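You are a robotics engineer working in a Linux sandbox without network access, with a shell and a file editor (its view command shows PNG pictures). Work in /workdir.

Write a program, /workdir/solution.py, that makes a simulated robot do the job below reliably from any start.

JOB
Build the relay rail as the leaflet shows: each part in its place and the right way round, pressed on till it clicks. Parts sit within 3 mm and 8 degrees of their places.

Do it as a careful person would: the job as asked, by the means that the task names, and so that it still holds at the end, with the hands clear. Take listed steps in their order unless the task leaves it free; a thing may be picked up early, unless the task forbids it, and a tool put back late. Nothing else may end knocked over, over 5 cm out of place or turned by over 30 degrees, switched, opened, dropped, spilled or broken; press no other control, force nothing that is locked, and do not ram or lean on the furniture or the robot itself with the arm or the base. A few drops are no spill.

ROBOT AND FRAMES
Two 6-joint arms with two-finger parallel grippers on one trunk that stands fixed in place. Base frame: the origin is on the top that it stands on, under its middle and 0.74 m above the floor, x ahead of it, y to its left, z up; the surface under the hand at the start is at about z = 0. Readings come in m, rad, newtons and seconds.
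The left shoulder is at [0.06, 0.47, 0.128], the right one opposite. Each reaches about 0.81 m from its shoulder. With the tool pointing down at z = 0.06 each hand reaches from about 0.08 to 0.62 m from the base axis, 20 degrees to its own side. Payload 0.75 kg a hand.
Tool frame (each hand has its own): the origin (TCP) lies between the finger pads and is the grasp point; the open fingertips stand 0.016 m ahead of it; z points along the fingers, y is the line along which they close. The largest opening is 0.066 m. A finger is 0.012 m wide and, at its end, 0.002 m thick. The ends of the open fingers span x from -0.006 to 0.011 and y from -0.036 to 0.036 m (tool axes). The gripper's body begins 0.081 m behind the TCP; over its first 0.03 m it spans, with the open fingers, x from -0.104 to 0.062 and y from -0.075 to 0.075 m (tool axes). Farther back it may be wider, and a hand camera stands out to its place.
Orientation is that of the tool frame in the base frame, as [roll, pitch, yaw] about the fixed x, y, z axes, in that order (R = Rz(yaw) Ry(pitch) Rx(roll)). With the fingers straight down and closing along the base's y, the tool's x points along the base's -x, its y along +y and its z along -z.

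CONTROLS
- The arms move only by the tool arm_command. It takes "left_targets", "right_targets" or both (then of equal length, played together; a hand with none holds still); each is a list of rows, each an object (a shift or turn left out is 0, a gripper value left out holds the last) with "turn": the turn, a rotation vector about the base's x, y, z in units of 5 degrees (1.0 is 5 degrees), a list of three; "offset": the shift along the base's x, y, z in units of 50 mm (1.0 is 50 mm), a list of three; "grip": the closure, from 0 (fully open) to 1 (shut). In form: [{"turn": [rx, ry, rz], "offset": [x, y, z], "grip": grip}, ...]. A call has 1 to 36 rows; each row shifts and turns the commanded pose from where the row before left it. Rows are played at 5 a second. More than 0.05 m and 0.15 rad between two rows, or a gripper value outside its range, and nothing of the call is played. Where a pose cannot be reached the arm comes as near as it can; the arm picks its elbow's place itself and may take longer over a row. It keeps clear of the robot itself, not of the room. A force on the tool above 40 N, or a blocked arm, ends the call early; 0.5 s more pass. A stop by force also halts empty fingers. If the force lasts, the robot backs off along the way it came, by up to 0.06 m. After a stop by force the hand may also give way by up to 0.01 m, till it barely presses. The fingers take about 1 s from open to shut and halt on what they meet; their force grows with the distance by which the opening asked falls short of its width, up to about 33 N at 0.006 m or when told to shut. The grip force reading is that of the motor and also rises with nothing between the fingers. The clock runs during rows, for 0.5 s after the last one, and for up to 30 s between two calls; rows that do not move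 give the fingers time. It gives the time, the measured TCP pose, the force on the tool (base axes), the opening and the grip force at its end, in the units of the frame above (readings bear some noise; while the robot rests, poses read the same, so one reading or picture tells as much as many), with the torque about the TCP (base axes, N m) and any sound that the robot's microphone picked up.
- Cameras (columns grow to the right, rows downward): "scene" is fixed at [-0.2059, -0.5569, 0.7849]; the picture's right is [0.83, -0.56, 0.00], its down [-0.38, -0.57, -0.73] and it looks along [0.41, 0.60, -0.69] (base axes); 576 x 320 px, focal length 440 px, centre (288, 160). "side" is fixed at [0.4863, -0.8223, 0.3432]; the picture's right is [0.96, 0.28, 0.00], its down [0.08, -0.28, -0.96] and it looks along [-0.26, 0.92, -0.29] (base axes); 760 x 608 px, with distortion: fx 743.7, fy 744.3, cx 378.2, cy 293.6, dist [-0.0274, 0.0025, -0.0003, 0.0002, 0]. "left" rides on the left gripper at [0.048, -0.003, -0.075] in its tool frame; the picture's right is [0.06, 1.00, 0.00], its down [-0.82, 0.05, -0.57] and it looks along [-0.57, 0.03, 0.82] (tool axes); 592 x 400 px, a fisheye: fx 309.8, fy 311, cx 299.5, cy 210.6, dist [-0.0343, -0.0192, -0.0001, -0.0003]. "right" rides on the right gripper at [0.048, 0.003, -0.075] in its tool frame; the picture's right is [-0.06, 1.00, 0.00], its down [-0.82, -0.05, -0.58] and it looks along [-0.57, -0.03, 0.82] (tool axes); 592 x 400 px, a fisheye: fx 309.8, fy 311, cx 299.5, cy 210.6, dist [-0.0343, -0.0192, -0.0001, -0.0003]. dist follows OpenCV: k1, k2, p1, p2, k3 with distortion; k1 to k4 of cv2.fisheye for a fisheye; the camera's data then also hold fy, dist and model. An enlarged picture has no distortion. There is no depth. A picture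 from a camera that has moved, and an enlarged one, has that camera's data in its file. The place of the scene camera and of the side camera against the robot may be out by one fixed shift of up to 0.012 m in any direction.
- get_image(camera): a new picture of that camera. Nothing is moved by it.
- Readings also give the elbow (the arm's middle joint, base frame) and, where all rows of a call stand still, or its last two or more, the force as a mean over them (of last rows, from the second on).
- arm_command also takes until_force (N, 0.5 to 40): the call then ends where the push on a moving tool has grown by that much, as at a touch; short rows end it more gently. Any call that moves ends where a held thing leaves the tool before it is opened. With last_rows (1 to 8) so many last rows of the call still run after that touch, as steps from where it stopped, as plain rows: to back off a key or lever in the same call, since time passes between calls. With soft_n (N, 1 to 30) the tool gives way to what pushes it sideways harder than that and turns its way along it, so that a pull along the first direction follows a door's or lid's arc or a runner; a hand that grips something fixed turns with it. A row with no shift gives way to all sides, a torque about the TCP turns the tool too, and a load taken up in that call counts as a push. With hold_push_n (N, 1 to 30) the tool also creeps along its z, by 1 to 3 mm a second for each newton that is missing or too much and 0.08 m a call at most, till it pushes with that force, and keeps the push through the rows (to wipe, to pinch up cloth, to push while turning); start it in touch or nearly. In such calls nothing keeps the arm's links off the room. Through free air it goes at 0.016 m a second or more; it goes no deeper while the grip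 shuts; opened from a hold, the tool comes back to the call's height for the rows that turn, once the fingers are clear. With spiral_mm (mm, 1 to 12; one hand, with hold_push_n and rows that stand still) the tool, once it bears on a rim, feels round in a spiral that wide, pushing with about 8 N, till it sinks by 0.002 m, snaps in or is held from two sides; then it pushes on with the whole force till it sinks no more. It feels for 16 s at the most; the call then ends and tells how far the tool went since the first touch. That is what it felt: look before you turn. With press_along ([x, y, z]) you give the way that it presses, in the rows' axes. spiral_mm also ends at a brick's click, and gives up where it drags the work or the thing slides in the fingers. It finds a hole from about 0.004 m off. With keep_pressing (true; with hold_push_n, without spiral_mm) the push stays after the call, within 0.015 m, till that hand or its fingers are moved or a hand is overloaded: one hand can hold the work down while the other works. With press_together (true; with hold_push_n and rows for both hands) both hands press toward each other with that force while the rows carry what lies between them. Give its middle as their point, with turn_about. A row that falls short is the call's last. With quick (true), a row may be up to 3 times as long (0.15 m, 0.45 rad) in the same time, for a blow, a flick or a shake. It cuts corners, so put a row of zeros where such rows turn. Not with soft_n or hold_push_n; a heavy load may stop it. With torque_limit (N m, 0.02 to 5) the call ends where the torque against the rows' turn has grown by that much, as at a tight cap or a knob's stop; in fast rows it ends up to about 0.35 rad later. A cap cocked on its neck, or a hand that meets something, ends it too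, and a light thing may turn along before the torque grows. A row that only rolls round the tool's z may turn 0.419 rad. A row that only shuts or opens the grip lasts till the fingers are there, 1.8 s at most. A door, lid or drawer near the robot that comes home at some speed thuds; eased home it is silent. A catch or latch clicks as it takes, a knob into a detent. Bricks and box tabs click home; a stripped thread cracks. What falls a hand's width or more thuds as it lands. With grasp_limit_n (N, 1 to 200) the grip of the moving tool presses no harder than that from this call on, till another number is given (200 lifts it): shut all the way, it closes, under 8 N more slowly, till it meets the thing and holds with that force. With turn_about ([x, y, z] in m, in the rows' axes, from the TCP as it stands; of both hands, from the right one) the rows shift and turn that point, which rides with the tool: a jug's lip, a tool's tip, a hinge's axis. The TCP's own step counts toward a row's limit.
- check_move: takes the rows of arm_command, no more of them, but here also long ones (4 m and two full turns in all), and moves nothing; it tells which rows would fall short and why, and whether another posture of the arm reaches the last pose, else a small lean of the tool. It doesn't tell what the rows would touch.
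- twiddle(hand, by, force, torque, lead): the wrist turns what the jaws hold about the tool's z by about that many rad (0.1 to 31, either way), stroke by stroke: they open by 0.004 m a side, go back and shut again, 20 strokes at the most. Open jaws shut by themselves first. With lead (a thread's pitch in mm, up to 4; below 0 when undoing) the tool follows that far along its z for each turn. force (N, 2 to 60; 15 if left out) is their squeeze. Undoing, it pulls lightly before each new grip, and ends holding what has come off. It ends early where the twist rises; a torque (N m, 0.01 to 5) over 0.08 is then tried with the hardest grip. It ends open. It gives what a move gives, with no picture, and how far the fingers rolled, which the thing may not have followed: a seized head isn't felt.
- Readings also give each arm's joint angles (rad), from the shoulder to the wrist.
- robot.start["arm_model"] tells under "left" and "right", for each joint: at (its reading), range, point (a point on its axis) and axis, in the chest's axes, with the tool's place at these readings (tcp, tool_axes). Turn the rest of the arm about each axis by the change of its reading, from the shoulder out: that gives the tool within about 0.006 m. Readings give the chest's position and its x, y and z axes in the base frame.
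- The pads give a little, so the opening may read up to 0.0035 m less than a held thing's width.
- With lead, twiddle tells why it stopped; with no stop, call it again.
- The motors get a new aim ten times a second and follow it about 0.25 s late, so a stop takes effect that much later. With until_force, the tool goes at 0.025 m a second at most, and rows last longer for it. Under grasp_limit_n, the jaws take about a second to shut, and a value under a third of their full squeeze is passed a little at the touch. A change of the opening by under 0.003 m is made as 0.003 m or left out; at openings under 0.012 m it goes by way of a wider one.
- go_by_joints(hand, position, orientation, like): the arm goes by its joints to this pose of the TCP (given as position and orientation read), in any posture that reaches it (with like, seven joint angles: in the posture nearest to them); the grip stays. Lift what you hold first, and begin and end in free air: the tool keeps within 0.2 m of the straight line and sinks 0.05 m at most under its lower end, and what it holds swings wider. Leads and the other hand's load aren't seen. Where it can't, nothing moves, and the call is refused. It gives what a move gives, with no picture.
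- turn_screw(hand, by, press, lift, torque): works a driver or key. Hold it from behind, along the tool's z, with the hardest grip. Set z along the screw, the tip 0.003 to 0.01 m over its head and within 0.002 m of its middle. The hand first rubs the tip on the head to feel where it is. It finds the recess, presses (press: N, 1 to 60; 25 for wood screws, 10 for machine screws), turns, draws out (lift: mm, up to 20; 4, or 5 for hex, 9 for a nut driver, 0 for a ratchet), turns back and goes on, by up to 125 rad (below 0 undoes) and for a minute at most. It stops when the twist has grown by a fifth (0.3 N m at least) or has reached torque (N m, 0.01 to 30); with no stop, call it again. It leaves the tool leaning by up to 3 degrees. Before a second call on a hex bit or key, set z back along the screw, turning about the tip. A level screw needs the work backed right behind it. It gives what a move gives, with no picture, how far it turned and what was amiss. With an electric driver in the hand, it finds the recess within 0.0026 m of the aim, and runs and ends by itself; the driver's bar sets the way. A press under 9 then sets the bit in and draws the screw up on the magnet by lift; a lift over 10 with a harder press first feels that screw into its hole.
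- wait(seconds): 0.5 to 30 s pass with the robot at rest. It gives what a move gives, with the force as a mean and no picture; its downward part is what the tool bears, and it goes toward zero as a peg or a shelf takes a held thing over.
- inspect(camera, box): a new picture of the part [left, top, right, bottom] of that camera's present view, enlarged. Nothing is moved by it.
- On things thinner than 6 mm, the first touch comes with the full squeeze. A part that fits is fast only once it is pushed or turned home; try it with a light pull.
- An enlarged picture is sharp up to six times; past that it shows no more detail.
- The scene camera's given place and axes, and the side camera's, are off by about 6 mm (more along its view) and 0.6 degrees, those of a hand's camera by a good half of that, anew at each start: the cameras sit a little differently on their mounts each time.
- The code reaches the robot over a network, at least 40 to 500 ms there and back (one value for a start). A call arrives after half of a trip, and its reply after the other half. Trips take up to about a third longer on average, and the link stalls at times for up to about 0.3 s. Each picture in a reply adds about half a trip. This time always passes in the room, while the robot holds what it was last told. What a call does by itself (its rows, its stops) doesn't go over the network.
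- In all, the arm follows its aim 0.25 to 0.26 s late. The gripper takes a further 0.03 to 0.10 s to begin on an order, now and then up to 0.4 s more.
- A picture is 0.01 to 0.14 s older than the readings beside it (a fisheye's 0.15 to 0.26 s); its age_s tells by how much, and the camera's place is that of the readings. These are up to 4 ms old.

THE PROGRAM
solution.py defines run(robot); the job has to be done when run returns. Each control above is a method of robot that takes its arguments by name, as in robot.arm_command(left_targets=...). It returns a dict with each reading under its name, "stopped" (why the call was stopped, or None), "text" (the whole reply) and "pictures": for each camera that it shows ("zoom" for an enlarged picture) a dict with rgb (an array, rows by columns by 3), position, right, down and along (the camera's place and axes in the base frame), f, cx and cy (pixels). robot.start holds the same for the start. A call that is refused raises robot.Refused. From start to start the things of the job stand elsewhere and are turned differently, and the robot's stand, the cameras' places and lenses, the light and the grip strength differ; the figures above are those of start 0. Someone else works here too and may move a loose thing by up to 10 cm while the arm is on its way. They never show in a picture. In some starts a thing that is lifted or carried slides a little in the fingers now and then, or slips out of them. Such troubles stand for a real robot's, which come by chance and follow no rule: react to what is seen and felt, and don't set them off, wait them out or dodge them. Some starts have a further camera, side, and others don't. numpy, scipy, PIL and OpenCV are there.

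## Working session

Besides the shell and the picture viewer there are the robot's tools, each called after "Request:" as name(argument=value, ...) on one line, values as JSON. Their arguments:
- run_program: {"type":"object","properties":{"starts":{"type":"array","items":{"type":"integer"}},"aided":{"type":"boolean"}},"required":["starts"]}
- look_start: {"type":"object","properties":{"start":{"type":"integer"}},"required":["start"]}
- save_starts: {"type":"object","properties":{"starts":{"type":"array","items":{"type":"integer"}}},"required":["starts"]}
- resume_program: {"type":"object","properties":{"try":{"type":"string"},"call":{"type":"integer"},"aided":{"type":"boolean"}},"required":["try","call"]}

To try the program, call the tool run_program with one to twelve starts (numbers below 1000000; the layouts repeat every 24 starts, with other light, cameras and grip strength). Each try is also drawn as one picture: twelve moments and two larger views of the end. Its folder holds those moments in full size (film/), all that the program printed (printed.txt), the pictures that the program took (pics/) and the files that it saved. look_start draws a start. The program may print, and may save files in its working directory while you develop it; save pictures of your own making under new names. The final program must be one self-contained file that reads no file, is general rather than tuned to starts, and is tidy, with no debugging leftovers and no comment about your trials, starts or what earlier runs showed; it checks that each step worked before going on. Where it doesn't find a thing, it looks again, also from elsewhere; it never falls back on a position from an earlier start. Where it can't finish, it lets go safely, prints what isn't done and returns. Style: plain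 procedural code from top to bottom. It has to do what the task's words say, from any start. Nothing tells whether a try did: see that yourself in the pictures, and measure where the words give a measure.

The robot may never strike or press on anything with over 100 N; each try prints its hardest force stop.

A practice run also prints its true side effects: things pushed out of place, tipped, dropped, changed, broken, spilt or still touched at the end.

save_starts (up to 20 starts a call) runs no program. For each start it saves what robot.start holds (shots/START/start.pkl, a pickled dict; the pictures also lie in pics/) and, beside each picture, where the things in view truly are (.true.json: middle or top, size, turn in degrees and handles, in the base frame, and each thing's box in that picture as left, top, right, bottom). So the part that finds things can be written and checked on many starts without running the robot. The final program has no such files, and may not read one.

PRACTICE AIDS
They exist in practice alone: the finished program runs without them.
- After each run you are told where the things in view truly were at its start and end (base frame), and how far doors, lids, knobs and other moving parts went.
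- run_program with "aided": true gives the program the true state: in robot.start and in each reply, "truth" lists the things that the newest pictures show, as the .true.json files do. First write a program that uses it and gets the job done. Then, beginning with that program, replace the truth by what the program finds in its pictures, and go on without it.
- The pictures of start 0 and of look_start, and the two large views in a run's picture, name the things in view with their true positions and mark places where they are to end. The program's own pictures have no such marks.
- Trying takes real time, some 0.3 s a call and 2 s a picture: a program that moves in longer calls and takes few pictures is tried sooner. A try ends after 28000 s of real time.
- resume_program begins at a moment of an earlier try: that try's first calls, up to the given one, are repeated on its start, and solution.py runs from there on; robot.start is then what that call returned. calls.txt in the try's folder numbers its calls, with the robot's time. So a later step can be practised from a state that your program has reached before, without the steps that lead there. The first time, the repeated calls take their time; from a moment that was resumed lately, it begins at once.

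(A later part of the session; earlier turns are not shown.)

```bash
cd /workdir && cat src/a_geometry.py src/b_shapes.py
```

```text
"""Builds the relay rail: finds each part with the hand cameras, stands it up, and presses it into its place.

Lengths are in mm, angles in rad, and poses are 4 x 4 matrices. A part's own frame has x along the rail,
y toward the back of the plate and z up.
"""
import itertools
import re

import cv2
import numpy as np
from scipy.linalg import block_diag
from scipy.optimize import least_squares
from scipy.spatial import ConvexHull

cv2.setNumThreads(1)
DEG, UP = np.pi / 180, np.array([0, 0, 1.0])


# ---------------------------------------------------------------- geometry

def unit(v):
    return v / (np.linalg.norm(v, axis=-1, keepdims=True) + 1e-12)


def dot(a, b):
    return np.einsum("...i,...i->...", a, b)


def cross(a, b):
    return a[..., [1, 2, 0]] * b[..., [2, 0, 1]] - a[..., [2, 0, 1]] * b[..., [1, 2, 0]]


def shift(x, y, z):
    pose = np.eye(4)
    pose[:3, 3] = x, y, z
    return pose


def turn(x, y, z):
    pose = np.eye(4)
    pose[:3, :3] = cv2.Rodrigues(np.array([x, y, z], float))[0]
    return pose


def rotation_vector(rotation):
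    axis = np.array([rotation[2, 1] - rotation[1, 2], rotation[0, 2] - rotation[2, 0], rotation[1, 0] - rotation[0, 1]])
    sine, cosine = np.linalg.norm(axis) / 2, (np.trace(rotation) - 1) / 2
    if cosine < -0.999:
        return cv2.Rodrigues(np.ascontiguousarray(rotation))[0].ravel()
    return unit(axis) * np.arctan2(sine, cosine)


def inverse(pose):
    return np.linalg.inv(pose)


def carry(pose, points):
    return np.asarray(points, float) @ pose[:3, :3].T + pose[:3, 3]


def nudged(pose, step):
    """The pose shifted by step[:3] and turned about its own origin by step[3:], both in the outer axes."""
    out = turn(*step[3:]) @ pose
    out[:3, 3] = pose[:3, 3] + step[:3]
    return out


def difference(pose, base):
    """The step that takes base to pose."""
    return np.r_[pose[:3, 3] - base[:3, 3], rotation_vector(pose[:3, :3] @ base[:3, :3].T)]


def apart(pose, base):
    step = difference(pose, base)
    return np.linalg.norm(step[:3]), np.linalg.norm(step[3:])


def to_segment(points, start, end):
    share = np.clip(dot(points - start, end - start) / dot(end - start, end - start), 0, 1)
    return np.linalg.norm(points - start - share[..., None] * (end - start), axis=-1)


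def span(size):
    return (-size / 2, size / 2) if np.isscalar(size) else size


def box(x, y, z):
    """Corners of a box; each side is a width about zero or a pair of limits."""
    return np.array(list(itertools.product(span(x), span(y), span(z))), float)


def planes_of(corners):
    planes = ConvexHull(corners).equations
    return planes[np.unique(np.round(planes, 4) + 0.0, axis=0, return_index=True)[1]]


def stack_planes(groups):
    """Convex solids as one array [solid, plane, 4]; short lists are filled up with repeats."""
    most = max(len(group) for group in groups)
    return np.array([group[np.arange(most) % len(group)] for group in groups])


def outside_by(solids, points):
    """How far each point lies outside each convex solid, by the solid's planes."""
    count, most = solids.shape[:2]
    flat = solids.reshape(-1, 4)
    return (flat[:, :3] @ points.T + flat[:, 3:]).reshape(count, most, -1).max(1).T


def hidden(solids, points, eye, slack=0.25):
    """Which points have one of the convex solids between them and the eye."""
    count, most = solids.shape[:2]
    flat = solids.reshape(-1, 4)
    here = (flat[:, :3] @ points.T + flat[:, 3:] + slack).astype(np.float32)
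    there = (flat[:, :3] @ eye + flat[:, 3] + slack).astype(np.float32)[:, None]
    fall = here - there + np.float32(1e-6)
    share = here / fall
    enter = np.where(fall > 0, share, 0).reshape(count, most, -1).max(1)
    leave = np.where(fall < 0, share, 1).reshape(count, most, -1).min(1)
    return (np.maximum(enter, 0) < np.minimum(leave, 1)).any(0)


# ---------------------------------------------------------------- shapes

# Each colour is a range of redness, of blueness and of brightness, measured against the table top.
COLOURS = {"any": (-9, 9, -9, 9, -9, 9), "line": (-9, 9, -9, 9, -9, 9), "blur": (-9, 9, -9, 9, -9, 9),
           "plate": (0.05, 0.21, -0.14, 0.1, -1.0, 0.6), "rail": (0.0, 0.33, -0.25, 0.1, -0.9, 0.7),
           "wood": (0.25, 0.46, -0.38, -0.08, -1.0, 0.3), "hole": (-0.6, 0.55, -0.3, 1.0, -2.0, -0.7),
           "black": (-0.08, 0.55, -0.1, 0.62, -2.0, -0.7), "grey": (0.07, 0.19, 0.0, 0.16, -1.25, 0.3),
           "white": (0.07, 0.24, -0.14, 0.1, -0.8, 0.8), "beige": (0.18, 0.44, -0.42, -0.02, -1.3, 0.0),
           "red": (1.2, 2.65, -0.55, 0.12, -1.4, -0.3), "orange": (0.85, 1.4, -1.9, -0.4, -1.15, 0.0),
           "yellow": (0.25, 0.58, -2.4, -0.5, -1.05, 0.25), "green": (-1.4, -0.5, -1.55, -0.55, -1.4, -0.15),
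           "jade": (-2.2, -0.62, -0.74, -0.3, -1.4, -0.15), "blue": (-1.85, -0.4, 0.55, 1.0, -1.35, 0.0),
           "teal": (-2.0, -0.7, 0.2, 0.45, -1.2, -0.1), "navy": (-0.6, 0.1, 0.3, 0.85, -1.8, -0.6),
           "copper": (0.5, 1.0, -1.0, 0.0, -1.1, 0.45)}
COLOUR = {name: number for number, name in enumerate(COLOURS)}


def solid(colour, corners, bevel=0.0):
    return {"colour": COLOUR[colour], "corners": corners, "planes": planes_of(corners), "bevel": bevel}


def plug(colour, x, y, z, chamfer=(1.6, 2.0)):
    """A block whose lower end is chamfered all round."""
    (x0, x1), (y0, y1), (cut, rise) = span(x), span(y), chamfer
    tip = box((x0 + cut, x1 - cut), (y0 + cut, y1 - cut), (z[0], z[0]))[::2]
    return solid(colour, np.vstack([box(x, y, (z[0] + rise, z[1])), tip]))


def mark(colour, ground, x, y, z, side=None):
    """A flat rectangle on a face; the face's coordinate is given as a list of one number."""
    sides = [x, y, z]
    axis = next(k for k in range(3) if isinstance(sides[k], list))
    level = sides[axis][0]
    sides[axis] = (level, level)
    corners = np.unique(box(*sides), axis=0)[[0, 1, 3, 2]]
    normal = np.eye(3)[axis] * (side or np.sign(level))
    return {"colour": COLOUR[colour], "ground": COLOUR[ground], "corners": corners, "normal": normal}


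def along(a, b, spacing, trim=0.0):
    length = np.linalg.norm(b - a)
    count = max(1, round((length - 2 * trim) / spacing))
    return a + unit(b - a) * (trim + (np.arange(count)[:, None] + 0.5) / count * (length - 2 * trim))


def paint(marks, points, normal, colour):
    """The colours that points of a face have under the marks."""
    colours = np.full(len(points), colour)
    for item in marks:
        if item["normal"] @ normal > 0.9 and item["colour"] != COLOUR["line"]:
            slack = 0.3 * np.abs(item["normal"])
            within = (points > item["corners"].min(0) - slack) & (points < item["corners"].max(0) + slack)
            colours[within.all(1)] = item["colour"]
    return colours


def make_shape(solids, marks=(), spacing=2.0, clear=(), sign=None, plug_length=0):
    """Samples the edges and faces of a union of convex solids, of which the first is the one to take it by.

    Clear solids fill space but hide nothing. The sign is a dark patch on top that tells the back from the front.
    """
    planes = stack_planes([item["planes"] for item in solids])
    edges, faces = [], []

    def filled(points):
        return outside_by(planes, points).min(1) < 0

    def add_edge(points, tangent, wings, normals, colours, bevel):
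        if len(points):
            sides = [paint(marks, points + 0.3 * wings[k], normals[k], colours[k]) if colours[k] != COLOUR["line"]
                     else np.full(len(points), colours[k]) for k in (0, 1)]
            shared = np.tile(np.r_[tangent, np.ravel(wings), np.ravel(normals), bevel], (len(points), 1))
            edges.append(np.column_stack([points, shared, *sides]))

    for item in list(solids) + list(clear):
        corners, colour = item["corners"], item["colour"]
        touching = np.abs(item["planes"][:, :3] @ corners.T + item["planes"][:, 3:]) < 0.02
        for i, j in itertools.combinations(range(len(touching)), 2):
            ends = corners[touching[i] & touching[j]]
            if len(ends) != 2:
                continue
            n1, n2 = item["planes"][i, :3], item["planes"][j, :3]
            w1, w2 = unit(n1 * (n1 @ n2) - n2), unit(n2 * (n1 @ n2) - n1)
            points, tangent = along(ends[0], ends[1], spacing, 0.4), unit(ends[1] - ends[0])
            over1, over2 = filled(points + 0.15 * (n1 + w1)), filled(points + 0.15 * (n2 + w2))
            beyond = filled(points + 0.15 * (n1 + n2))
            add_edge(points[~(over1 | over2 | beyond)], tangent, (w1, w2), (n1, n2), (colour, colour), item["bevel"])
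            for covered, free, wing, normal in ((over1, over2, w2, n2), (over2, over1, w1, n1)):
                for corner in (True, False):
                    chosen = points[covered & ~free & (beyond == corner)]
                    if len(chosen):
                        other = solids[outside_by(planes, chosen[:1] - 0.15 * (wing + normal)).argmin()]["colour"]
                        if corner:
                            add_edge(chosen, tangent, (wing, normal), (normal, wing), (colour, other), 0)
                        elif other > colour:
                            add_edge(chosen, tangent, (wing, -wing), (normal, normal), (colour, other), 0)
        for plane, on_plane in zip(item["planes"], touching):
            normal, ring = plane[:3], corners[on_plane]
            first = unit(cross(normal, np.eye(3)[np.abs(normal).argmin()]))
            axes = np.array([first, cross(normal, first)])
            flat = ring @ axes.T
            grid = [along(flat.min(0)[[k]], flat.max(0)[[k]], 2 * spacing)[:, 0] for k in (0, 1)]
            points = np.array(list(itertools.product(*grid))) @ axes - plane[3] * normal
            points = points[(outside_by(item["planes"][None], points)[:, 0] < 0.02) & ~filled(points + 0.15 * normal)]
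            faces.append(np.column_stack([points, np.tile(normal, (len(points), 1)), paint(marks, points, normal, colour)]))
    for item in (item for item in marks if item["colour"] != COLOUR["blur"]):
        normal, middle = item["normal"], item["corners"].mean(0)
        for a, b in zip(item["corners"], np.roll(item["corners"], 1, 0)):
            points, inward = along(a, b, spacing, 0.4), unit(middle - (a + b) / 2)
            points = points[filled(points - 0.3 * inward - 0.3 * normal) & ~filled(points + 0.3 * normal)]
            add_edge(points, unit(b - a), (inward, -inward), (normal, normal), (item["colour"], item["ground"]), 0)
    edges, faces = np.vstack(edges), np.vstack(faces)
    everything = list(clear) + list(solids)
    corners = np.vstack([item["corners"] for item in everything])
    return {"sign": sign, "plug": plug_length, "crispness": 0.8 if clear else 1.0, "edge": edges[:, :3], "tangent": edges[:, 3:6], "wings": edges[:, 6:12].reshape(-1, 2, 3),
            "normals": edges[:, 12:18].reshape(-1, 2, 3), "bevel": edges[:, 18], "sides": edges[:, 19:].astype(int),
            "face": faces[:, :3], "facing": faces[:, 3:6], "tint": faces[:, 6].astype(int),
            "opaque": planes, "solids": stack_planes([item["planes"] for item in everything]),
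            "hulls": [item["corners"] for item in everything], "corners": corners,
            "middle": (corners.min(0) + corners.max(0)) / 2, "size": np.ptp(corners, axis=0), "spacing": spacing}


def placed(solids, pose):
    return solids @ inverse(pose)


PLATE_TOP, RAIL_TOP = 8.0, 15.5
FIELDS = [(-124.2, 10), (-110.8, 16), (-94.4, 16), (-78.0, 16), (-61.6, 16), (-44.2, 18), (-9.2, 36), (35.8, 38),
          (76.8, 28), (108.8, 20), (124.2, 10)]


def plate_shape():
    solids = [solid("plate", box(302.4, 120, (0, PLATE_TOP)), 0.5), solid("rail", box(278.4, 25, (PLATE_TOP, 9)))]
    for wall, flange in (((12.5, 13.5), (13.5, 17.5)), ((-13.5, -12.5), (-17.5, -13.5))):
        solids.append(solid("rail", box(278.4, wall, (PLATE_TOP, RAIL_TOP))))
        solids.append(solid("rail", box(278.4, flange, (RAIL_TOP - 1, RAIL_TOP))))
    marks = [mark("yellow", "plate", 260, (-59, -52), [PLATE_TOP + 0.1])]
    marks += [mark("any", "rail", (x - 7.5, x + 7.5), 5, [9.1]) for x in range(-125, 126, 25)]
    marks += [mark("line", "line", (x - width / 2, x + width / 2), 90, [PLATE_TOP + 0.1]) for x, width in FIELDS]
    return make_shape(solids, marks, 7.0)


PLATE = plate_shape()
HOLDER = make_shape([solid("wood", box(420, (108, 156), (0, 16)))], spacing=10)


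def about(middle, size):
    return middle - size / 2, middle + size / 2


def both_sides(colour, ground, width, y, z):
    return [mark(colour, ground, [side * width / 2], y, z) for side in (-1, 1)]


def rail_solids(colour, width, length, shoulder, top_length, height):
    foot = np.array([(x, y, z) for x in span(width) for y, z in ((18, 5), (18, 2.5), (19.5, 0), (length / 2, 0), (length / 2, 5))])
    pieces = box(width, top_length, (shoulder, height)), box(width, length, (5, shoulder)), foot, foot * [1, -1, 1]
    return [solid(colour, corners, 0.3) for corners in pieces]


def terminal_shape(colour):
    marks = [mark("hole", colour, 5, 5, [56])]
    marks += [mark("blur", colour, 9, about(y, 9), [56]) for y in (-14, 14)]
    marks += [mark("blur", colour, 10, [y], (13, 27)) for y in (-30, 30)]
    if colour == "green":
        marks += [item for y in (-6.6, 6.6) for item in both_sides("yellow", colour, 16, about(y, 3.8), (34.2, 56))]
        marks += [mark("yellow", colour, 16, about(y, 3.8), [56]) for y in (-6.6, 6.6)]
    return make_shape(rail_solids(colour, 16, 60, 34, 46, 56), marks)


def end_stop_shape():
    marks = [mark("blur", "beige", 6, about(y, 6), [42]) for y in (-12, 12)]
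    marks += [mark("blur", "beige", 5, [y], (27, 39)) for y in (-20, 20)]
    return make_shape(rail_solids("beige", 10, 52, 20.2, 40, 42), marks)


def fuse_terminal_shape():
    marks = [mark("blur", "black", 10, [y], (10, 21)) for y in (-33, 33)]
    return make_shape(rail_solids("black", 18, 66, 26, 44, 46), marks)


def supply_shape():
    marks = both_sides("teal", "white", 36, (12.5, 22.5), (55, 60))
    marks += [mark("teal", "white", 36, (12.5, 22.5), [60]), mark("teal", "white", 36, [22.5], (55, 60))]
    return make_shape(rail_solids("white", 36, 84, 38, 45, 60), marks, 2.5, sign=(28, (14.5, 20.5), 60))


def socket_shape(colour, width, slot):
    holes = [(slot, about(7, 14)), (4, about(18.5, 4)), (10, about(-19.7, 6))]
    marks = [mark("hole", colour, x, y, [32]) for x, y in holes]
    return make_shape(rail_solids(colour, width, 80, 20, 53, 32), marks, sign=(slot - 3, (2, 12), 32))


def bridge_shape():
    pins = [plug("copper", about(x, 4.7), 4.7, (0, 12), (1, 1.5)) for x in (-8.2, 8.2)]
    return make_shape([solid("red", box(30, 9, (12, 28)), 0.5)] + pins, spacing=1.2, plug_length=12)


def carrier_shape():
    return make_shape([solid("yellow", box(16, 34, (10.2, 36)), 0.9), plug("yellow", 10, 26, (0, 10.2))], spacing=1.4, plug_length=10)


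def lamp_shape(colour):
    marks = [mark("blur", "black", 5, [y], (2.5, 8)) for y in (-2.5, 2.5)]
    return make_shape([solid(colour, box(15, 10, (8.3, 30)), 0.6), plug("black", 9, 5, (0, 8.3), (1.3, 1.8))], marks, 1.0, plug_length=8)


def relay_shape(colour, width, length, height, slot):
    cover = solid(colour, box(width, length, (12.2, height)), 0.8)
    solids = [solid("black", box(width, length, (8, 12.2)), 0.5), plug("black", slot - 1, 13.6, (0, 8)),
              plug("black", 3, about(11.5, 3), (3, 8), (0.7, 1)), solid("navy", box(width - 4, about(length / 2 - 5, 6), (height, height + 0.7)))]
    marks = both_sides("blur", "black", slot - 1, 11, (2.5, 8))
    sign = (width - 7, about(length / 2 - 5, 3), height + 1)
    if colour != "any":
        marks.append(mark("blur", colour, width - 4, [-length / 2], (16, height - 5)))
        return make_shape([cover] + solids, marks, 1.5, sign=sign, plug_length=8)
    solids += [solid("copper", drum(7.6, 18.5, 39) - [0, 4, 0]), solid("white", box(width - 4, about(-length / 2, 0.6), (19, 53)))]
    marks.append(mark("blur", "copper", 20, about(-4, 20), [39]))
    return make_shape(solids, marks, 1.5, [cover], sign, 8)


def drum(radius, low, high):
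    angles = (np.arange(8) + 0.5) * np.pi / 4
    return np.array([(1.08 * radius * np.cos(angle), 1.08 * radius * np.sin(angle), z) for angle in angles for z in (low, high)])


SHAPES = {"end stop": end_stop_shape(), "earth terminal": terminal_shape("green"), "neutral terminal": terminal_shape("blue"),
          "line terminal": terminal_shape("grey"), "fuse terminal": fuse_terminal_shape(), "power supply": supply_shape(),
          "black socket": socket_shape("black", 38, 15), "blue socket": socket_shape("blue", 28, 13),
          "grey socket": socket_shape("grey", 20, 9), "bridge": bridge_shape(), "fuse carrier": carrier_shape(),
          "red lamp": lamp_shape("red"), "green lamp": lamp_shape("jade"), "yellow lamp": lamp_shape("yellow"),
          "clear relay": relay_shape("any", 34, 34, 58, 15), "orange relay": relay_shape("orange", 22, 28, 48, 13),
          "white relay": relay_shape("white", 15, 30, 44, 9)}
```

```bash
cd /workdir && cat src/c_vision.py src/d_arm.py src/e_room.py
```

```text
# ---------------------------------------------------------------- vision

TONE = np.float32([[1.6, 0, 0], [-1.6, -1.2, 0], [0, 1.2, 0]]) + np.float32([-0.05, -0.22, 1]) / 3
RANGES = np.float32(list(COLOURS.values())).reshape(-1, 3, 2)
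ALIKE = 10  # so many samples of an edge err together


def toned(view, point=None, radius=None):
    """The view, or its part round a point, at five scales and with its colours as shares of the table's."""
    rgb, blocked, corner = view["rgb"], view["blocked"], np.zeros(2, int)
    if point is not None:
        pixels = pixels_of(view, point + box(2, 2, 0) @ view["pose"][:3, :3].T * radius * 1.2)
        corner = np.clip(pixels.min(0), 0, np.array(blocked.shape[::-1]) - 32).astype(int)
        end = np.maximum(pixels.max(0), corner + 32).astype(int)
        rgb, blocked = (image[corner[1]:end[1], corner[0]:end[0]] for image in (rgb, blocked))
    curves = ((np.arange(256)[:, None, None] / view["table"] + 0.18) / 1.18).astype(np.float32)
    levels = [cv2.GaussianBlur(cv2.LUT(rgb, curves), (0, 0), 0.7)]
    for _ in range(4):
        levels.append(cv2.pyrDown(levels[-1]))
    return dict(view, rgb=rgb, blocked=blocked, levels=levels, centre=view["centre"] - corner)


def pixels_of(view, points):
    local = (points - view["pose"][:3, 3]) @ view["pose"][:3, :3]
    return local[..., :2] / np.maximum(local[..., 2:], 1) * view["focal"] + view["centre"]


def rays_of(view, pixels):
    flat = (np.asarray(pixels, float) - view["centre"]) / view["focal"]
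    return np.concatenate([flat, np.ones_like(flat[..., :1])], -1) @ view["pose"][:3, :3].T


def in_sight(view, pixels, margin=2):
    height, width = view["blocked"].shape
    x, y = pixels[..., 0], pixels[..., 1]
    seen = (x > margin) & (y > margin) & (x < width - 1 - margin) & (y < height - 1 - margin)
    return seen & (view["blocked"][(y * seen).astype(int), (x * seen).astype(int)] == 0)


def sample(view, pixels, level):
    spots = (pixels / 2 ** level).astype(np.float32)
    return cv2.remap(view["levels"][level], spots, None, cv2.INTER_LINEAR, borderMode=cv2.BORDER_REPLICATE)


def tones_of(shares):
    """Two hues and a brightness, all zero on the table top."""
    return np.log(shares) @ TONE


def likeness(colours, tones, leeway=1.0):
    """How well tones pass for colours, from 0 to 1; things in the shade take on the hues round them."""
    middle, half = RANGES.mean(2)[colours], np.ptp(RANGES, axis=2)[colours] / 2
    excess = np.maximum(np.abs(tones - middle) - half, 0) / (0.02 + 0.35 * half - 0.04 * np.minimum(tones[..., 2:], 0)) / leeway
    return 1 / (1 + dot(excess, excess)) ** 2


def outline(shape, pose, view, screens=None):
    """The shape's edge samples that the view shows, with the colours expected before and behind each edge."""
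    camera = inverse(view["pose"]) @ pose
    eye = inverse(camera)[:3, 3]
    sight = unit(eye - shape["edge"])
    facing = dot(shape["normals"], sight[:, None])
    local = carry(camera, shape["edge"])
    pixels = local[:, :2] / np.maximum(local[:, 2:], 1) * view["focal"] + view["centre"]
    keep = np.flatnonzero((facing.max(1) > 0.12) & (local[:, 2] > 15) & in_sight(view, pixels))
    keep = keep[~hidden(shape["opaque"], shape["edge"][keep], eye)] if len(keep) else keep
    if screens is not None and len(keep):
        keep = keep[~hidden(screens, carry(pose, shape["edge"][keep]), view["pose"][:3, 3])]
    sight, facing, tangent, wings = sight[keep], facing[keep], shape["tangent"][keep], shape["wings"][keep]
    across = cross(tangent, sight)
    weight = np.linalg.norm(across, axis=1)
    rows = np.arange(len(keep))
    front = facing.argmax(1)
    across = unit(across) * -np.sign(dot(across, wings[rows, front]))[:, None]
    rim = facing.min(1) < 0.03
    normals = shape["normals"][keep]
    inset = -shape["bevel"][keep] * np.abs(dot(normals, across[:, None])).min(1) * rim
    points = shape["edge"][keep] + inset[:, None] * across
    local = carry(camera, points)
    direction = unit((across @ camera[:3, :3].T)[:, :2])
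    slope = np.column_stack([direction, -dot(direction, local[:, :2]) / local[:, 2]]) * (view["focal"] / local[:, 2:])
    behind = np.where(rim, -1, shape["sides"][keep, 1 - front])
    return {"points": carry(pose, points), "pixels": local[:, :2] / local[:, 2:] * view["focal"] + view["centre"],
            "direction": direction, "slope": slope @ view["pose"][:3, :3].T, "before": shape["sides"][keep, front],
            "behind": behind, "weight": weight, "index": keep}


def edge_peaks(view, lines, level, reach):
    """The places (in pixels) and qualities of the best three edges across each sample."""
    steps = np.arange(-reach - 3, reach + 4) * 2.0 ** level
    spots = lines["pixels"][:, None] + steps[:, None] * lines["direction"][:, None]
    sideways = (lines["direction"] @ [[0, 1], [-1, 0]] * 1.5 * 2 ** level)[:, None]
    shares = (sample(view, spots, level) + sample(view, spots + sideways, level) + sample(view, spots - sideways, level)) / 3
    plain, tones = shares @ TONE, tones_of(shares)
    change, contrast = plain[:, 3:-1] - plain[:, 1:-3], tones[:, 4:-2] - tones[:, 2:-4]
    dip = np.maximum(np.minimum(plain[:, 4:, 2], plain[:, :-4, 2]) - plain[:, 2:-2, 2], 0) * 1.5
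    drawn = (lines["before"] == COLOUR["line"])[:, None]
    strength = np.where(drawn, dip, np.sqrt(dot(change, change)))
    left, middle, right = strength[:, :-2], strength[:, 1:-1], strength[:, 2:]
    contrast = np.where(drawn, middle ** 2, dot(contrast, contrast))
    quality = ((middle > left) & (middle >= right)) * contrast / (contrast + 0.04 ** 2 + (0.03 / plain[:, 3:-3, 2]) ** 2)
    quality *= np.sqrt(middle / (cv2.dilate(middle, np.ones((1, 7), np.uint8)) + 1e-6))
    quality *= 0.1 + 0.9 * likeness(lines["before"][:, None], tones[:, :-6], view["leeway"])
    quality *= 0.1 + 0.9 * likeness(np.maximum(lines["behind"], 0)[:, None], tones[:, 6:], view["leeway"])
    place = np.arange(-reach, reach + 1) + 0.5 * (right - left) / np.maximum(2 * middle - left - right, 1e-6)
    best = np.argsort(-quality, axis=1)[:, :3]
    return np.take_along_axis(np.clip(place, -99, 99), best, 1) * 2 ** level, np.take_along_axis(quality, best, 1)


def belief(axis, shift_along, shift_across, turn_about, turn_across):
    """A 6 x 6 weight from the doubts (mm and degrees) along and across an axis."""
    on, off = np.outer(axis, axis), np.eye(3) - np.outer(axis, axis)
    return ALIKE * block_diag(on / shift_along ** 2 + off / shift_across ** 2, (on / turn_about ** 2 + off / turn_across ** 2) / DEG ** 2)


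def fit_pose(shape, pose, views, doubt, prior=None, screens=None):
    """Moves a pose that may be off by doubt (mm) till the shape's edges lie on those in the views.

    Each view may slip by its slack, and prior is a pose with a 6 x 6 weight. Returns the pose, a score from 0 to 1
    and the 6 x 6 weight that the pictures give the result.
    """
    middle = shift(*shape["middle"])
    centred, slips = pose @ middle, np.zeros((len(views), 2))
    anchor, firmness = (prior[0] @ middle, prior[1]) if prior else (centred, np.diag([0.002] * 3 + [2.0] * 3))
    scales = [view["focal"] / max(carry(inverse(view["pose"]), centred[:3, 3])[2], 60) for view in views]
    firmness = block_diag(firmness, *(np.eye(2) * ALIKE / (view["slack"] * scale) ** 2 for view, scale in zip(views, scales)))
    score, certainty, finest = 0.0, np.zeros((6, 6)), 0
    while finest < 2:
        finest += doubt * max(scales, default=0) < 5
        rows, places, qualities, weights, widths, grains = [], [], [], [], [], []
        for view, scale, slip, which in zip(views, scales, slips, np.eye(len(views))):
            lines = outline(shape, centred @ inverse(middle), dict(view, centre=view["centre"] + slip), screens)
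            if len(lines["index"]) < 4:
                continue
            level = int(np.clip(np.ceil(np.log2(max(doubt * scale, 1) / 10)), 0, 4))
            place, quality = edge_peaks(view, lines, level, int(np.clip(doubt * scale / 2 ** level + 2, 4, 14)))
            levers = cross(lines["points"] - centred[:3, 3], lines["slope"])
            rows.append(np.hstack([lines["slope"], levers, np.kron(which, lines["direction"])]))
            places.append(place)
            qualities.append(quality)
            weights.append(lines["weight"] * np.where(lines["before"] == lines["behind"], 0.5, 1))
            widths.append(np.full(len(place), max(doubt * scale * 0.6, 2.0)))
            grains.append(np.full(len(place), max(2 ** level, 0.25 * scale)))
        if not rows:
            return pose, 0.0, certainty[:6, :6]
        rows, places, qualities = np.vstack(rows), np.vstack(places), np.vstack(qualities)
        weights, widths, grains = np.concatenate(weights), np.concatenate(widths), np.concatenate(grains)
        step, away = np.zeros(len(firmness)), np.r_[difference(centred, anchor), slips.ravel()]
        for narrowing in (1.0, 0.85, 0.7, 0.6, 0.5, 0.4):
            width = np.maximum(widths * narrowing, grains)
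            misses = places - (rows @ step)[:, None]
            votes = qualities * np.exp(-0.5 * (misses / width[:, None]) ** 2)
            shares = votes / (votes.sum(1, keepdims=True) + 0.3) * (weights / width ** 2)[:, None]
            certainty = (rows.T * shares.sum(1)) @ rows
            step += np.linalg.solve(certainty + firmness, rows.T @ (shares * misses).sum(1) - firmness @ (away + step))
        centred, slips = nudged(centred, step[:6]), slips + step[6:].reshape(-1, 2)
        score = float(votes.max(1) @ weights / (weights.sum() + 3))
        doubt *= 0.45
    discord = (np.linalg.norm(slips, axis=1) / scales).max() / 4
    return centred @ inverse(middle), score / (1 + discord ** 4), certainty[:6, :6]


def patches_of(shape, pose, view, screens=None):
    """The shape's face samples that the view shows: their pixels, colours and apparent sizes."""
    eye = carry(inverse(pose), view["pose"][:3, 3])
    areas, pixels = dot(shape["facing"], unit(eye - shape["face"])), pixels_of(view, carry(pose, shape["face"]))
    keep = np.flatnonzero((areas > 0.2) & in_sight(view, pixels))
    solids = [shape["opaque"]] + ([] if screens is None else [screens @ pose])
    for group in solids:
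        keep = keep[~hidden(group, shape["face"][keep], eye)] if len(keep) else keep
    return pixels[keep], shape["tint"][keep], areas[keep]


# ---------------------------------------------------------------- arms

UPPER_ARM, FOREARM, HAND = np.array([59.55, 0, 300]), 300.0, 199.75
LOWEST = np.array([-2.9, -1.2, 0.45, -2.6, 0.33, -2.93])
HIGHEST = np.array([2.9, 1.12, 2.85, 2.6, 2.08, 2.93])
NEVER = 1e5
SIGNS = {"left": np.array([-1, 1, 1, -1, 1, -1.0]), "right": np.ones(6)}


def spins(axis, angles):
    """Rotation matrices about one of the coordinate axes."""
    out = np.zeros(np.shape(angles) + (3, 3))
    i, j = (axis + 1) % 3, (axis + 2) % 3
    out[..., axis, axis] = 1
    out[..., i, i] = out[..., j, j] = np.cos(angles)
    out[..., j, i], out[..., i, j] = np.sin(angles), -np.sin(angles)
    return out


def links(joints):
    """The elbow, the wrist, the tool's pose and the joints' axes, as seen from the shoulder."""
    frame, frames, axes = np.eye(3), [], []
    for number, axis in enumerate((2, 1, 1, 2, 1, 2)):
        frame = frame @ spins(axis, joints[..., number])
        frames.append(frame)
        axes.append(frame[..., axis])
    elbow = frames[1] @ UPPER_ARM
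    wrist = elbow + FOREARM * axes[3]
    tool = np.tile(np.eye(4), joints.shape[:-1] + (1, 1))
    tool[..., :3, :3], tool[..., :3, 3] = frame, wrist + HAND * axes[5]
    return elbow, wrist, tool, np.stack(axes, -2)


def jacobian(joints):
    elbow, wrist, tool, axes = links(joints)
    pivots = np.array([0 * elbow, 0 * elbow, elbow, wrist, wrist, wrist])
    return np.vstack([cross(axes, tool[:3, 3] - pivots).T, axes.T])


def shoulder_joints(wrist):
    """The first three joints that bring the wrist to a place."""
    upper, lean = np.linalg.norm(UPPER_ARM), np.arctan2(UPPER_ARM[0], UPPER_ARM[2])
    bend = np.arccos(np.clip((dot(wrist, wrist) - upper ** 2 - FOREARM ** 2) / (2 * upper * FOREARM), -1, 1))
    slant = np.arctan2(np.hypot(wrist[..., 0], wrist[..., 1]), wrist[..., 2])
    lift = slant - np.arctan2(FOREARM * np.sin(bend), upper + FOREARM * np.cos(bend)) - lean
    return np.stack([np.arctan2(wrist[..., 1], wrist[..., 0]), lift, bend + lean], -1)


def tool_at(arm, joints):
    """Where the tool truly is at these joint readings."""
    return arm["shoulder"] @ links(joints + arm["offsets"])[2]


def tool_of(arm):
    return tool_at(arm, arm["joints"])


def joints_for(arm, tools):
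    """The joint readings that truly bring the tool to these poses."""
    tools = inverse(arm["shoulder"]) @ tools
    first = shoulder_joints(tools[..., :3, 3] - HAND * tools[..., :3, 2])
    forearm = spins(2, first[..., 0]) @ spins(1, first[..., 1] + first[..., 2])
    hand = np.swapaxes(forearm, -1, -2) @ tools[..., :3, :3]
    last = [np.arctan2(hand[..., 1, 2], hand[..., 0, 2]), np.arccos(np.clip(hand[..., 2, 2], -1, 1)),
            np.arctan2(hand[..., 2, 1], -hand[..., 2, 0])]
    return np.concatenate([first, np.stack(last, -1)], -1) - arm["offsets"]


def within_reach(joints):
    return ((joints > LOWEST) & (joints < HIGHEST)).all(-1)


def strain(joints):
    """What a posture costs for being near a joint's limit, or stretched at the elbow or the wrist."""
    spare = np.minimum((joints - LOWEST) / [0.2, 0.2, 0.35, 0.3, 0.45, 0.25], (HIGHEST - joints) / [0.2, 0.1, 0.2, 0.3, 0.15, 0.25])
    return 12 * (np.clip(1 - spare, 0, 1) ** 2).sum(-1) + NEVER * (spare.min(-1) < 0.1)


def take_readings(arm, reply):
    """Notes a reply's readings; the pose is read more finely than the joints, so it sharpens them."""
    name = arm["name"]
    roll, pitch, yaw = reply[name + "_orientation"]
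    read = shift(*(np.array(reply[name + "_position"]) * 1000 - arm["origin"]))
    read[:3, :3] = spins(2, yaw) @ spins(1, pitch) @ spins(0, roll)
    joints = np.array(reply[name + "_joint angles"])[[0, 1, 3, 4, 5, 6]] * SIGNS[name]
    weights = np.repeat([1 / 0.11, 1 / 0.0007], 3)
    rows = np.vstack([jacobian(joints) * weights[:, None], np.eye(6) / 0.0007])
    misses = np.r_[difference(read, links(joints)[2]) * weights, np.zeros(6)]
    arm["joints"] = joints + np.linalg.lstsq(rows, misses, rcond=None)[0]
    arm["opening"] = reply[name + "_opening"] * 1000


# ---------------------------------------------------------------- the room and the hand in it

FINGER = np.array([[16, -1.7, 8.7, 0.2, 2], [11, -5.5, 10.5, 0.6, 4], [0, -8.5, 12.5, 1.5, 7.5], [-37, -22, 20.5, 4.4, 24],
                   [-51, -27.5, 29, 5.5, 26.5]])
PAD = np.array([(x, 0, z) for x in (-1, 3.5, 8) for z in (15.5, 13, 10)])
PINCH = PAD.mean(0)
TIP = shift(-PINCH[0], 0, -FINGER[0, 0])  # the tool as seen from between its fingertips
HOUSINGS = [box(56, 150, (-105, -75)), box((-40, 20), 44, (-140, -105)), box((-118, -60), 44, (-143, -97)),
            box((35, 62), 40, (-92, -66))]


def finger_ring(z):
    """Points round a finger's section; a row of FINGER is z, the limits in x, and the inner and outer face."""
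    back, front, inner, outer = (np.interp(-z, -FINGER[:, 0], FINGER[:, k]) for k in range(1, 5))
    return [(x, y, z) for x in np.linspace(back, front, 3 if z > 3 else 4) for y in (inner, outer)]


def hand_balls():
    """The fingers and the rest of the hand as balls: centre, radius, and the way in which opening moves them."""
    balls = []
    for z, side in itertools.product((16, 12, 8, 4, 0, -5, -11, -18, -26, -35, -44, -51), (-1, 1)):
        balls += [(x, side * y, z, max(0, 4 - z) * 0.06, side) for x, y, z in finger_ring(z)]
    balls += [(x, side * 14, -63, 15, side) for x in (-10, 10) for side in (-1, 1)]
    for corners in HOUSINGS:
        ranges = [np.linspace(low + 11, high - 11, 2 + int(high - low - 23) // 20) for low, high in corners[[0, -1]].T]
        balls += [(*centre, 19, 0) for centre in itertools.product(*ranges)]
    return np.array(balls + [(0, 0, z, 48, 0) for z in (-150, -175, -200)], float)


HAND_BALLS = hand_balls()


def finger_hulls(opening):
    finger = np.array([point for z in FINGER[:, 0] for point in finger_ring(z)]) + [0, opening / 2, 0]
    pieces = [finger[finger[:, 2] >= -37], finger[finger[:, 2] <= -37], box(40, (opening / 2 + 3, opening / 2 + 26), (-79, -51))]
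    return [piece * [1, side, 1] for piece in pieces for side in (-1, 1)]


def obstacle(solids, corners):
    return {"solids": solids, "corners": corners, "low": corners.min(0), "high": corners.max(0)}


def block(corners):
    return obstacle(planes_of(corners)[None], corners)


def body(shape, pose):
    return obstacle(placed(shape["solids"], pose), carry(pose, shape["corners"]))


def lying(cell, but=None):
    """The parts whose place is known, apart from those in a hand."""
    held = [arm["part"] for arm in cell["arms"]] + [but]
    return [part for part in cell["parts"] if part["pose"] is not None and not any(part is other for other in held)]


def mounted(cell):
    return [part for part in cell["parts"] if part["done"]]


def middle_of(part):
    return carry(part["pose"], part["shape"]["middle"])


def radius_of(part):
    return np.linalg.norm(part["shape"]["size"]) / 2


def lose(part, last_seen):
    log("LOST", part["name"], last_seen)  # DEV
    part.update(pose=None, done=False, sought=False, missed=[], last_seen=np.r_[last_seen[:2], 15])


def bodies(cell, but=None):
    return [body(part["shape"], part["pose"]) for part in lying(cell, but)]


def fixtures_round(arms):
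    """The plate and holder, the leaflets, the walls, the next kit on the bench, and the robot's feet and trunk."""
    feet = [arm["shoulder"][:3, 3] * [1, 1, 0] for arm in arms]
    trunk = (feet[0] + feet[1]) / 2 - [0, arms[0]["origin"][0], 0]
    leaflet = np.vstack([box(424, (200, 400), (-1, 2)), box(424, (345, 400), (270, 272))])
    shapes = [leaflet, leaflet + [772, 0, 0], box((-900, -596), 2000, (-1, 900)), box(3000, (440, 900), (-1, 900)),
              box((420, 1100), (-66, 172), (-1, 30)), box((570, 1100), (110, 172), (-1, 140)), drum(53, -1, 40) + trunk,
              drum(42, -1, 95) + trunk, np.vstack([drum(28, 80, 81), drum(28, 900, 901) - [0, 200, 0]]) + trunk]
    shapes += [drum(radius, -1, height) + foot for foot in feet for radius, height in ((102, 14), (70, 80), (60, 150))]
    return [body(PLATE, np.eye(4)), body(HOLDER, np.eye(4))] + [block(corners) for corners in shapes]


def partner(cell, arm):
    return next(other for other in cell["arms"] if other is not arm)


def room_for(cell, arm):
    """All that is in an arm's way, with room for the other arm to sink."""
    other = partner(cell, arm)
    elbow, wrist = (carry(other["shoulder"], point) for point in links(other["joints"] + other["offsets"])[:2])
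    hand = carry(tool_of(other), np.vstack(HOUSINGS + finger_hulls(66) + [box(80, 80, (-240, -150))]) * [1.1, 1.1, 1])
    cube = box(100, 100, (-90, 50))
    shapes = [(hand, hand - 40 * UP), (cube + other["shoulder"][:3, 3], cube + elbow), (cube + elbow, cube + wrist)]
    return [block(np.vstack(ends)) for ends in shapes] + cell["fixtures"] + bodies(cell)


def gaps(obstacles, points, radii=0.0, enough=12.0):
    """The least gap between each set of balls and the obstacles or the table, up to what is enough."""
    radii = np.broadcast_to(radii, points.shape[:-1]).ravel()
    flat = points.reshape(-1, 3)
    least = np.minimum(flat[:, 2] - radii, enough)
    x, y, z = np.ascontiguousarray(flat.T)
    reach = radii + enough
    low, high = flat.min(0) - reach.max(), flat.max(0) + reach.max()
    for item in obstacles:
        if (item["low"] < high).all() and (item["high"] > low).all():
            near = np.flatnonzero((z - reach < item["high"][2]) & (x + reach > item["low"][0]) & (x - reach < item["high"][0]))
            near = near[(y[near] + reach[near] > item["low"][1]) & (y[near] - reach[near] < item["high"][1])]
            if len(near):
                least[near] = np.minimum(least[near], outside_by(item["solids"], flat[near]).min(1) - radii[near])
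    return least.reshape(points.shape[:-1]).min(-1)


def spread(poses, points):
    """The points carried by each of many poses."""
    return points @ np.swapaxes(poses[..., :3, :3], -1, -2) + poses[..., None, :3, 3]


def hand_gaps(obstacles, tools, opening, enough=12.0):
    balls = HAND_BALLS[:, :3] + np.asarray(opening)[..., None, None] / 2 * HAND_BALLS[:, 4:] * [0, 1, 0]
    return gaps(obstacles, spread(tools, balls), HAND_BALLS[:, 3], enough)


def body_gaps(arm, joints):
    """About how far the hand is from where the controller halts it, short of the arm's foot, the upper arm or the trunk."""
    elbow, wrist, _, axes = links(joints)
    cuff, palm = (wrist + length * axes[..., 5, :] for length in (32, 135))
    trunk = np.array([[31, 0, -16], [-123, 0, 324]]) - arm["origin"]
    limits = [np.linalg.norm(palm + 102 * UP, axis=-1) - 176, to_segment(palm, 0 * elbow, elbow) - 115]
    limits += [to_segment(point, *trunk) - 110 for point in (cuff, palm)]
    limits += [np.linalg.norm((joints - other) * [30, 90, 135, 60, 90, 22], axis=-1) - 12 for other in arm["refused"][-60:]]
    return np.min(limits, 0)


def arm_gaps(obstacles, arm, joints):
    elbow, wrist, _, axes = links(joints + arm["offsets"])
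    heel = 0.96 * elbow - 0.19 * cross(axes[..., 1, :], elbow)
    points = [heel + side * axes[..., 1, :] for side in (-28, 28)] + [elbow + (wrist - elbow) * share for share in (0, 0.2, 0.4, 0.6, 0.8)]
    gap = gaps(obstacles, carry(arm["shoulder"], np.stack(points, -2)), np.array([32, 32, 58, 50, 45, 45, 45]))
    return np.minimum(gap, np.interp(body_gaps(arm, joints), [-60, -8, 20], [-60, 5, 12]))
```

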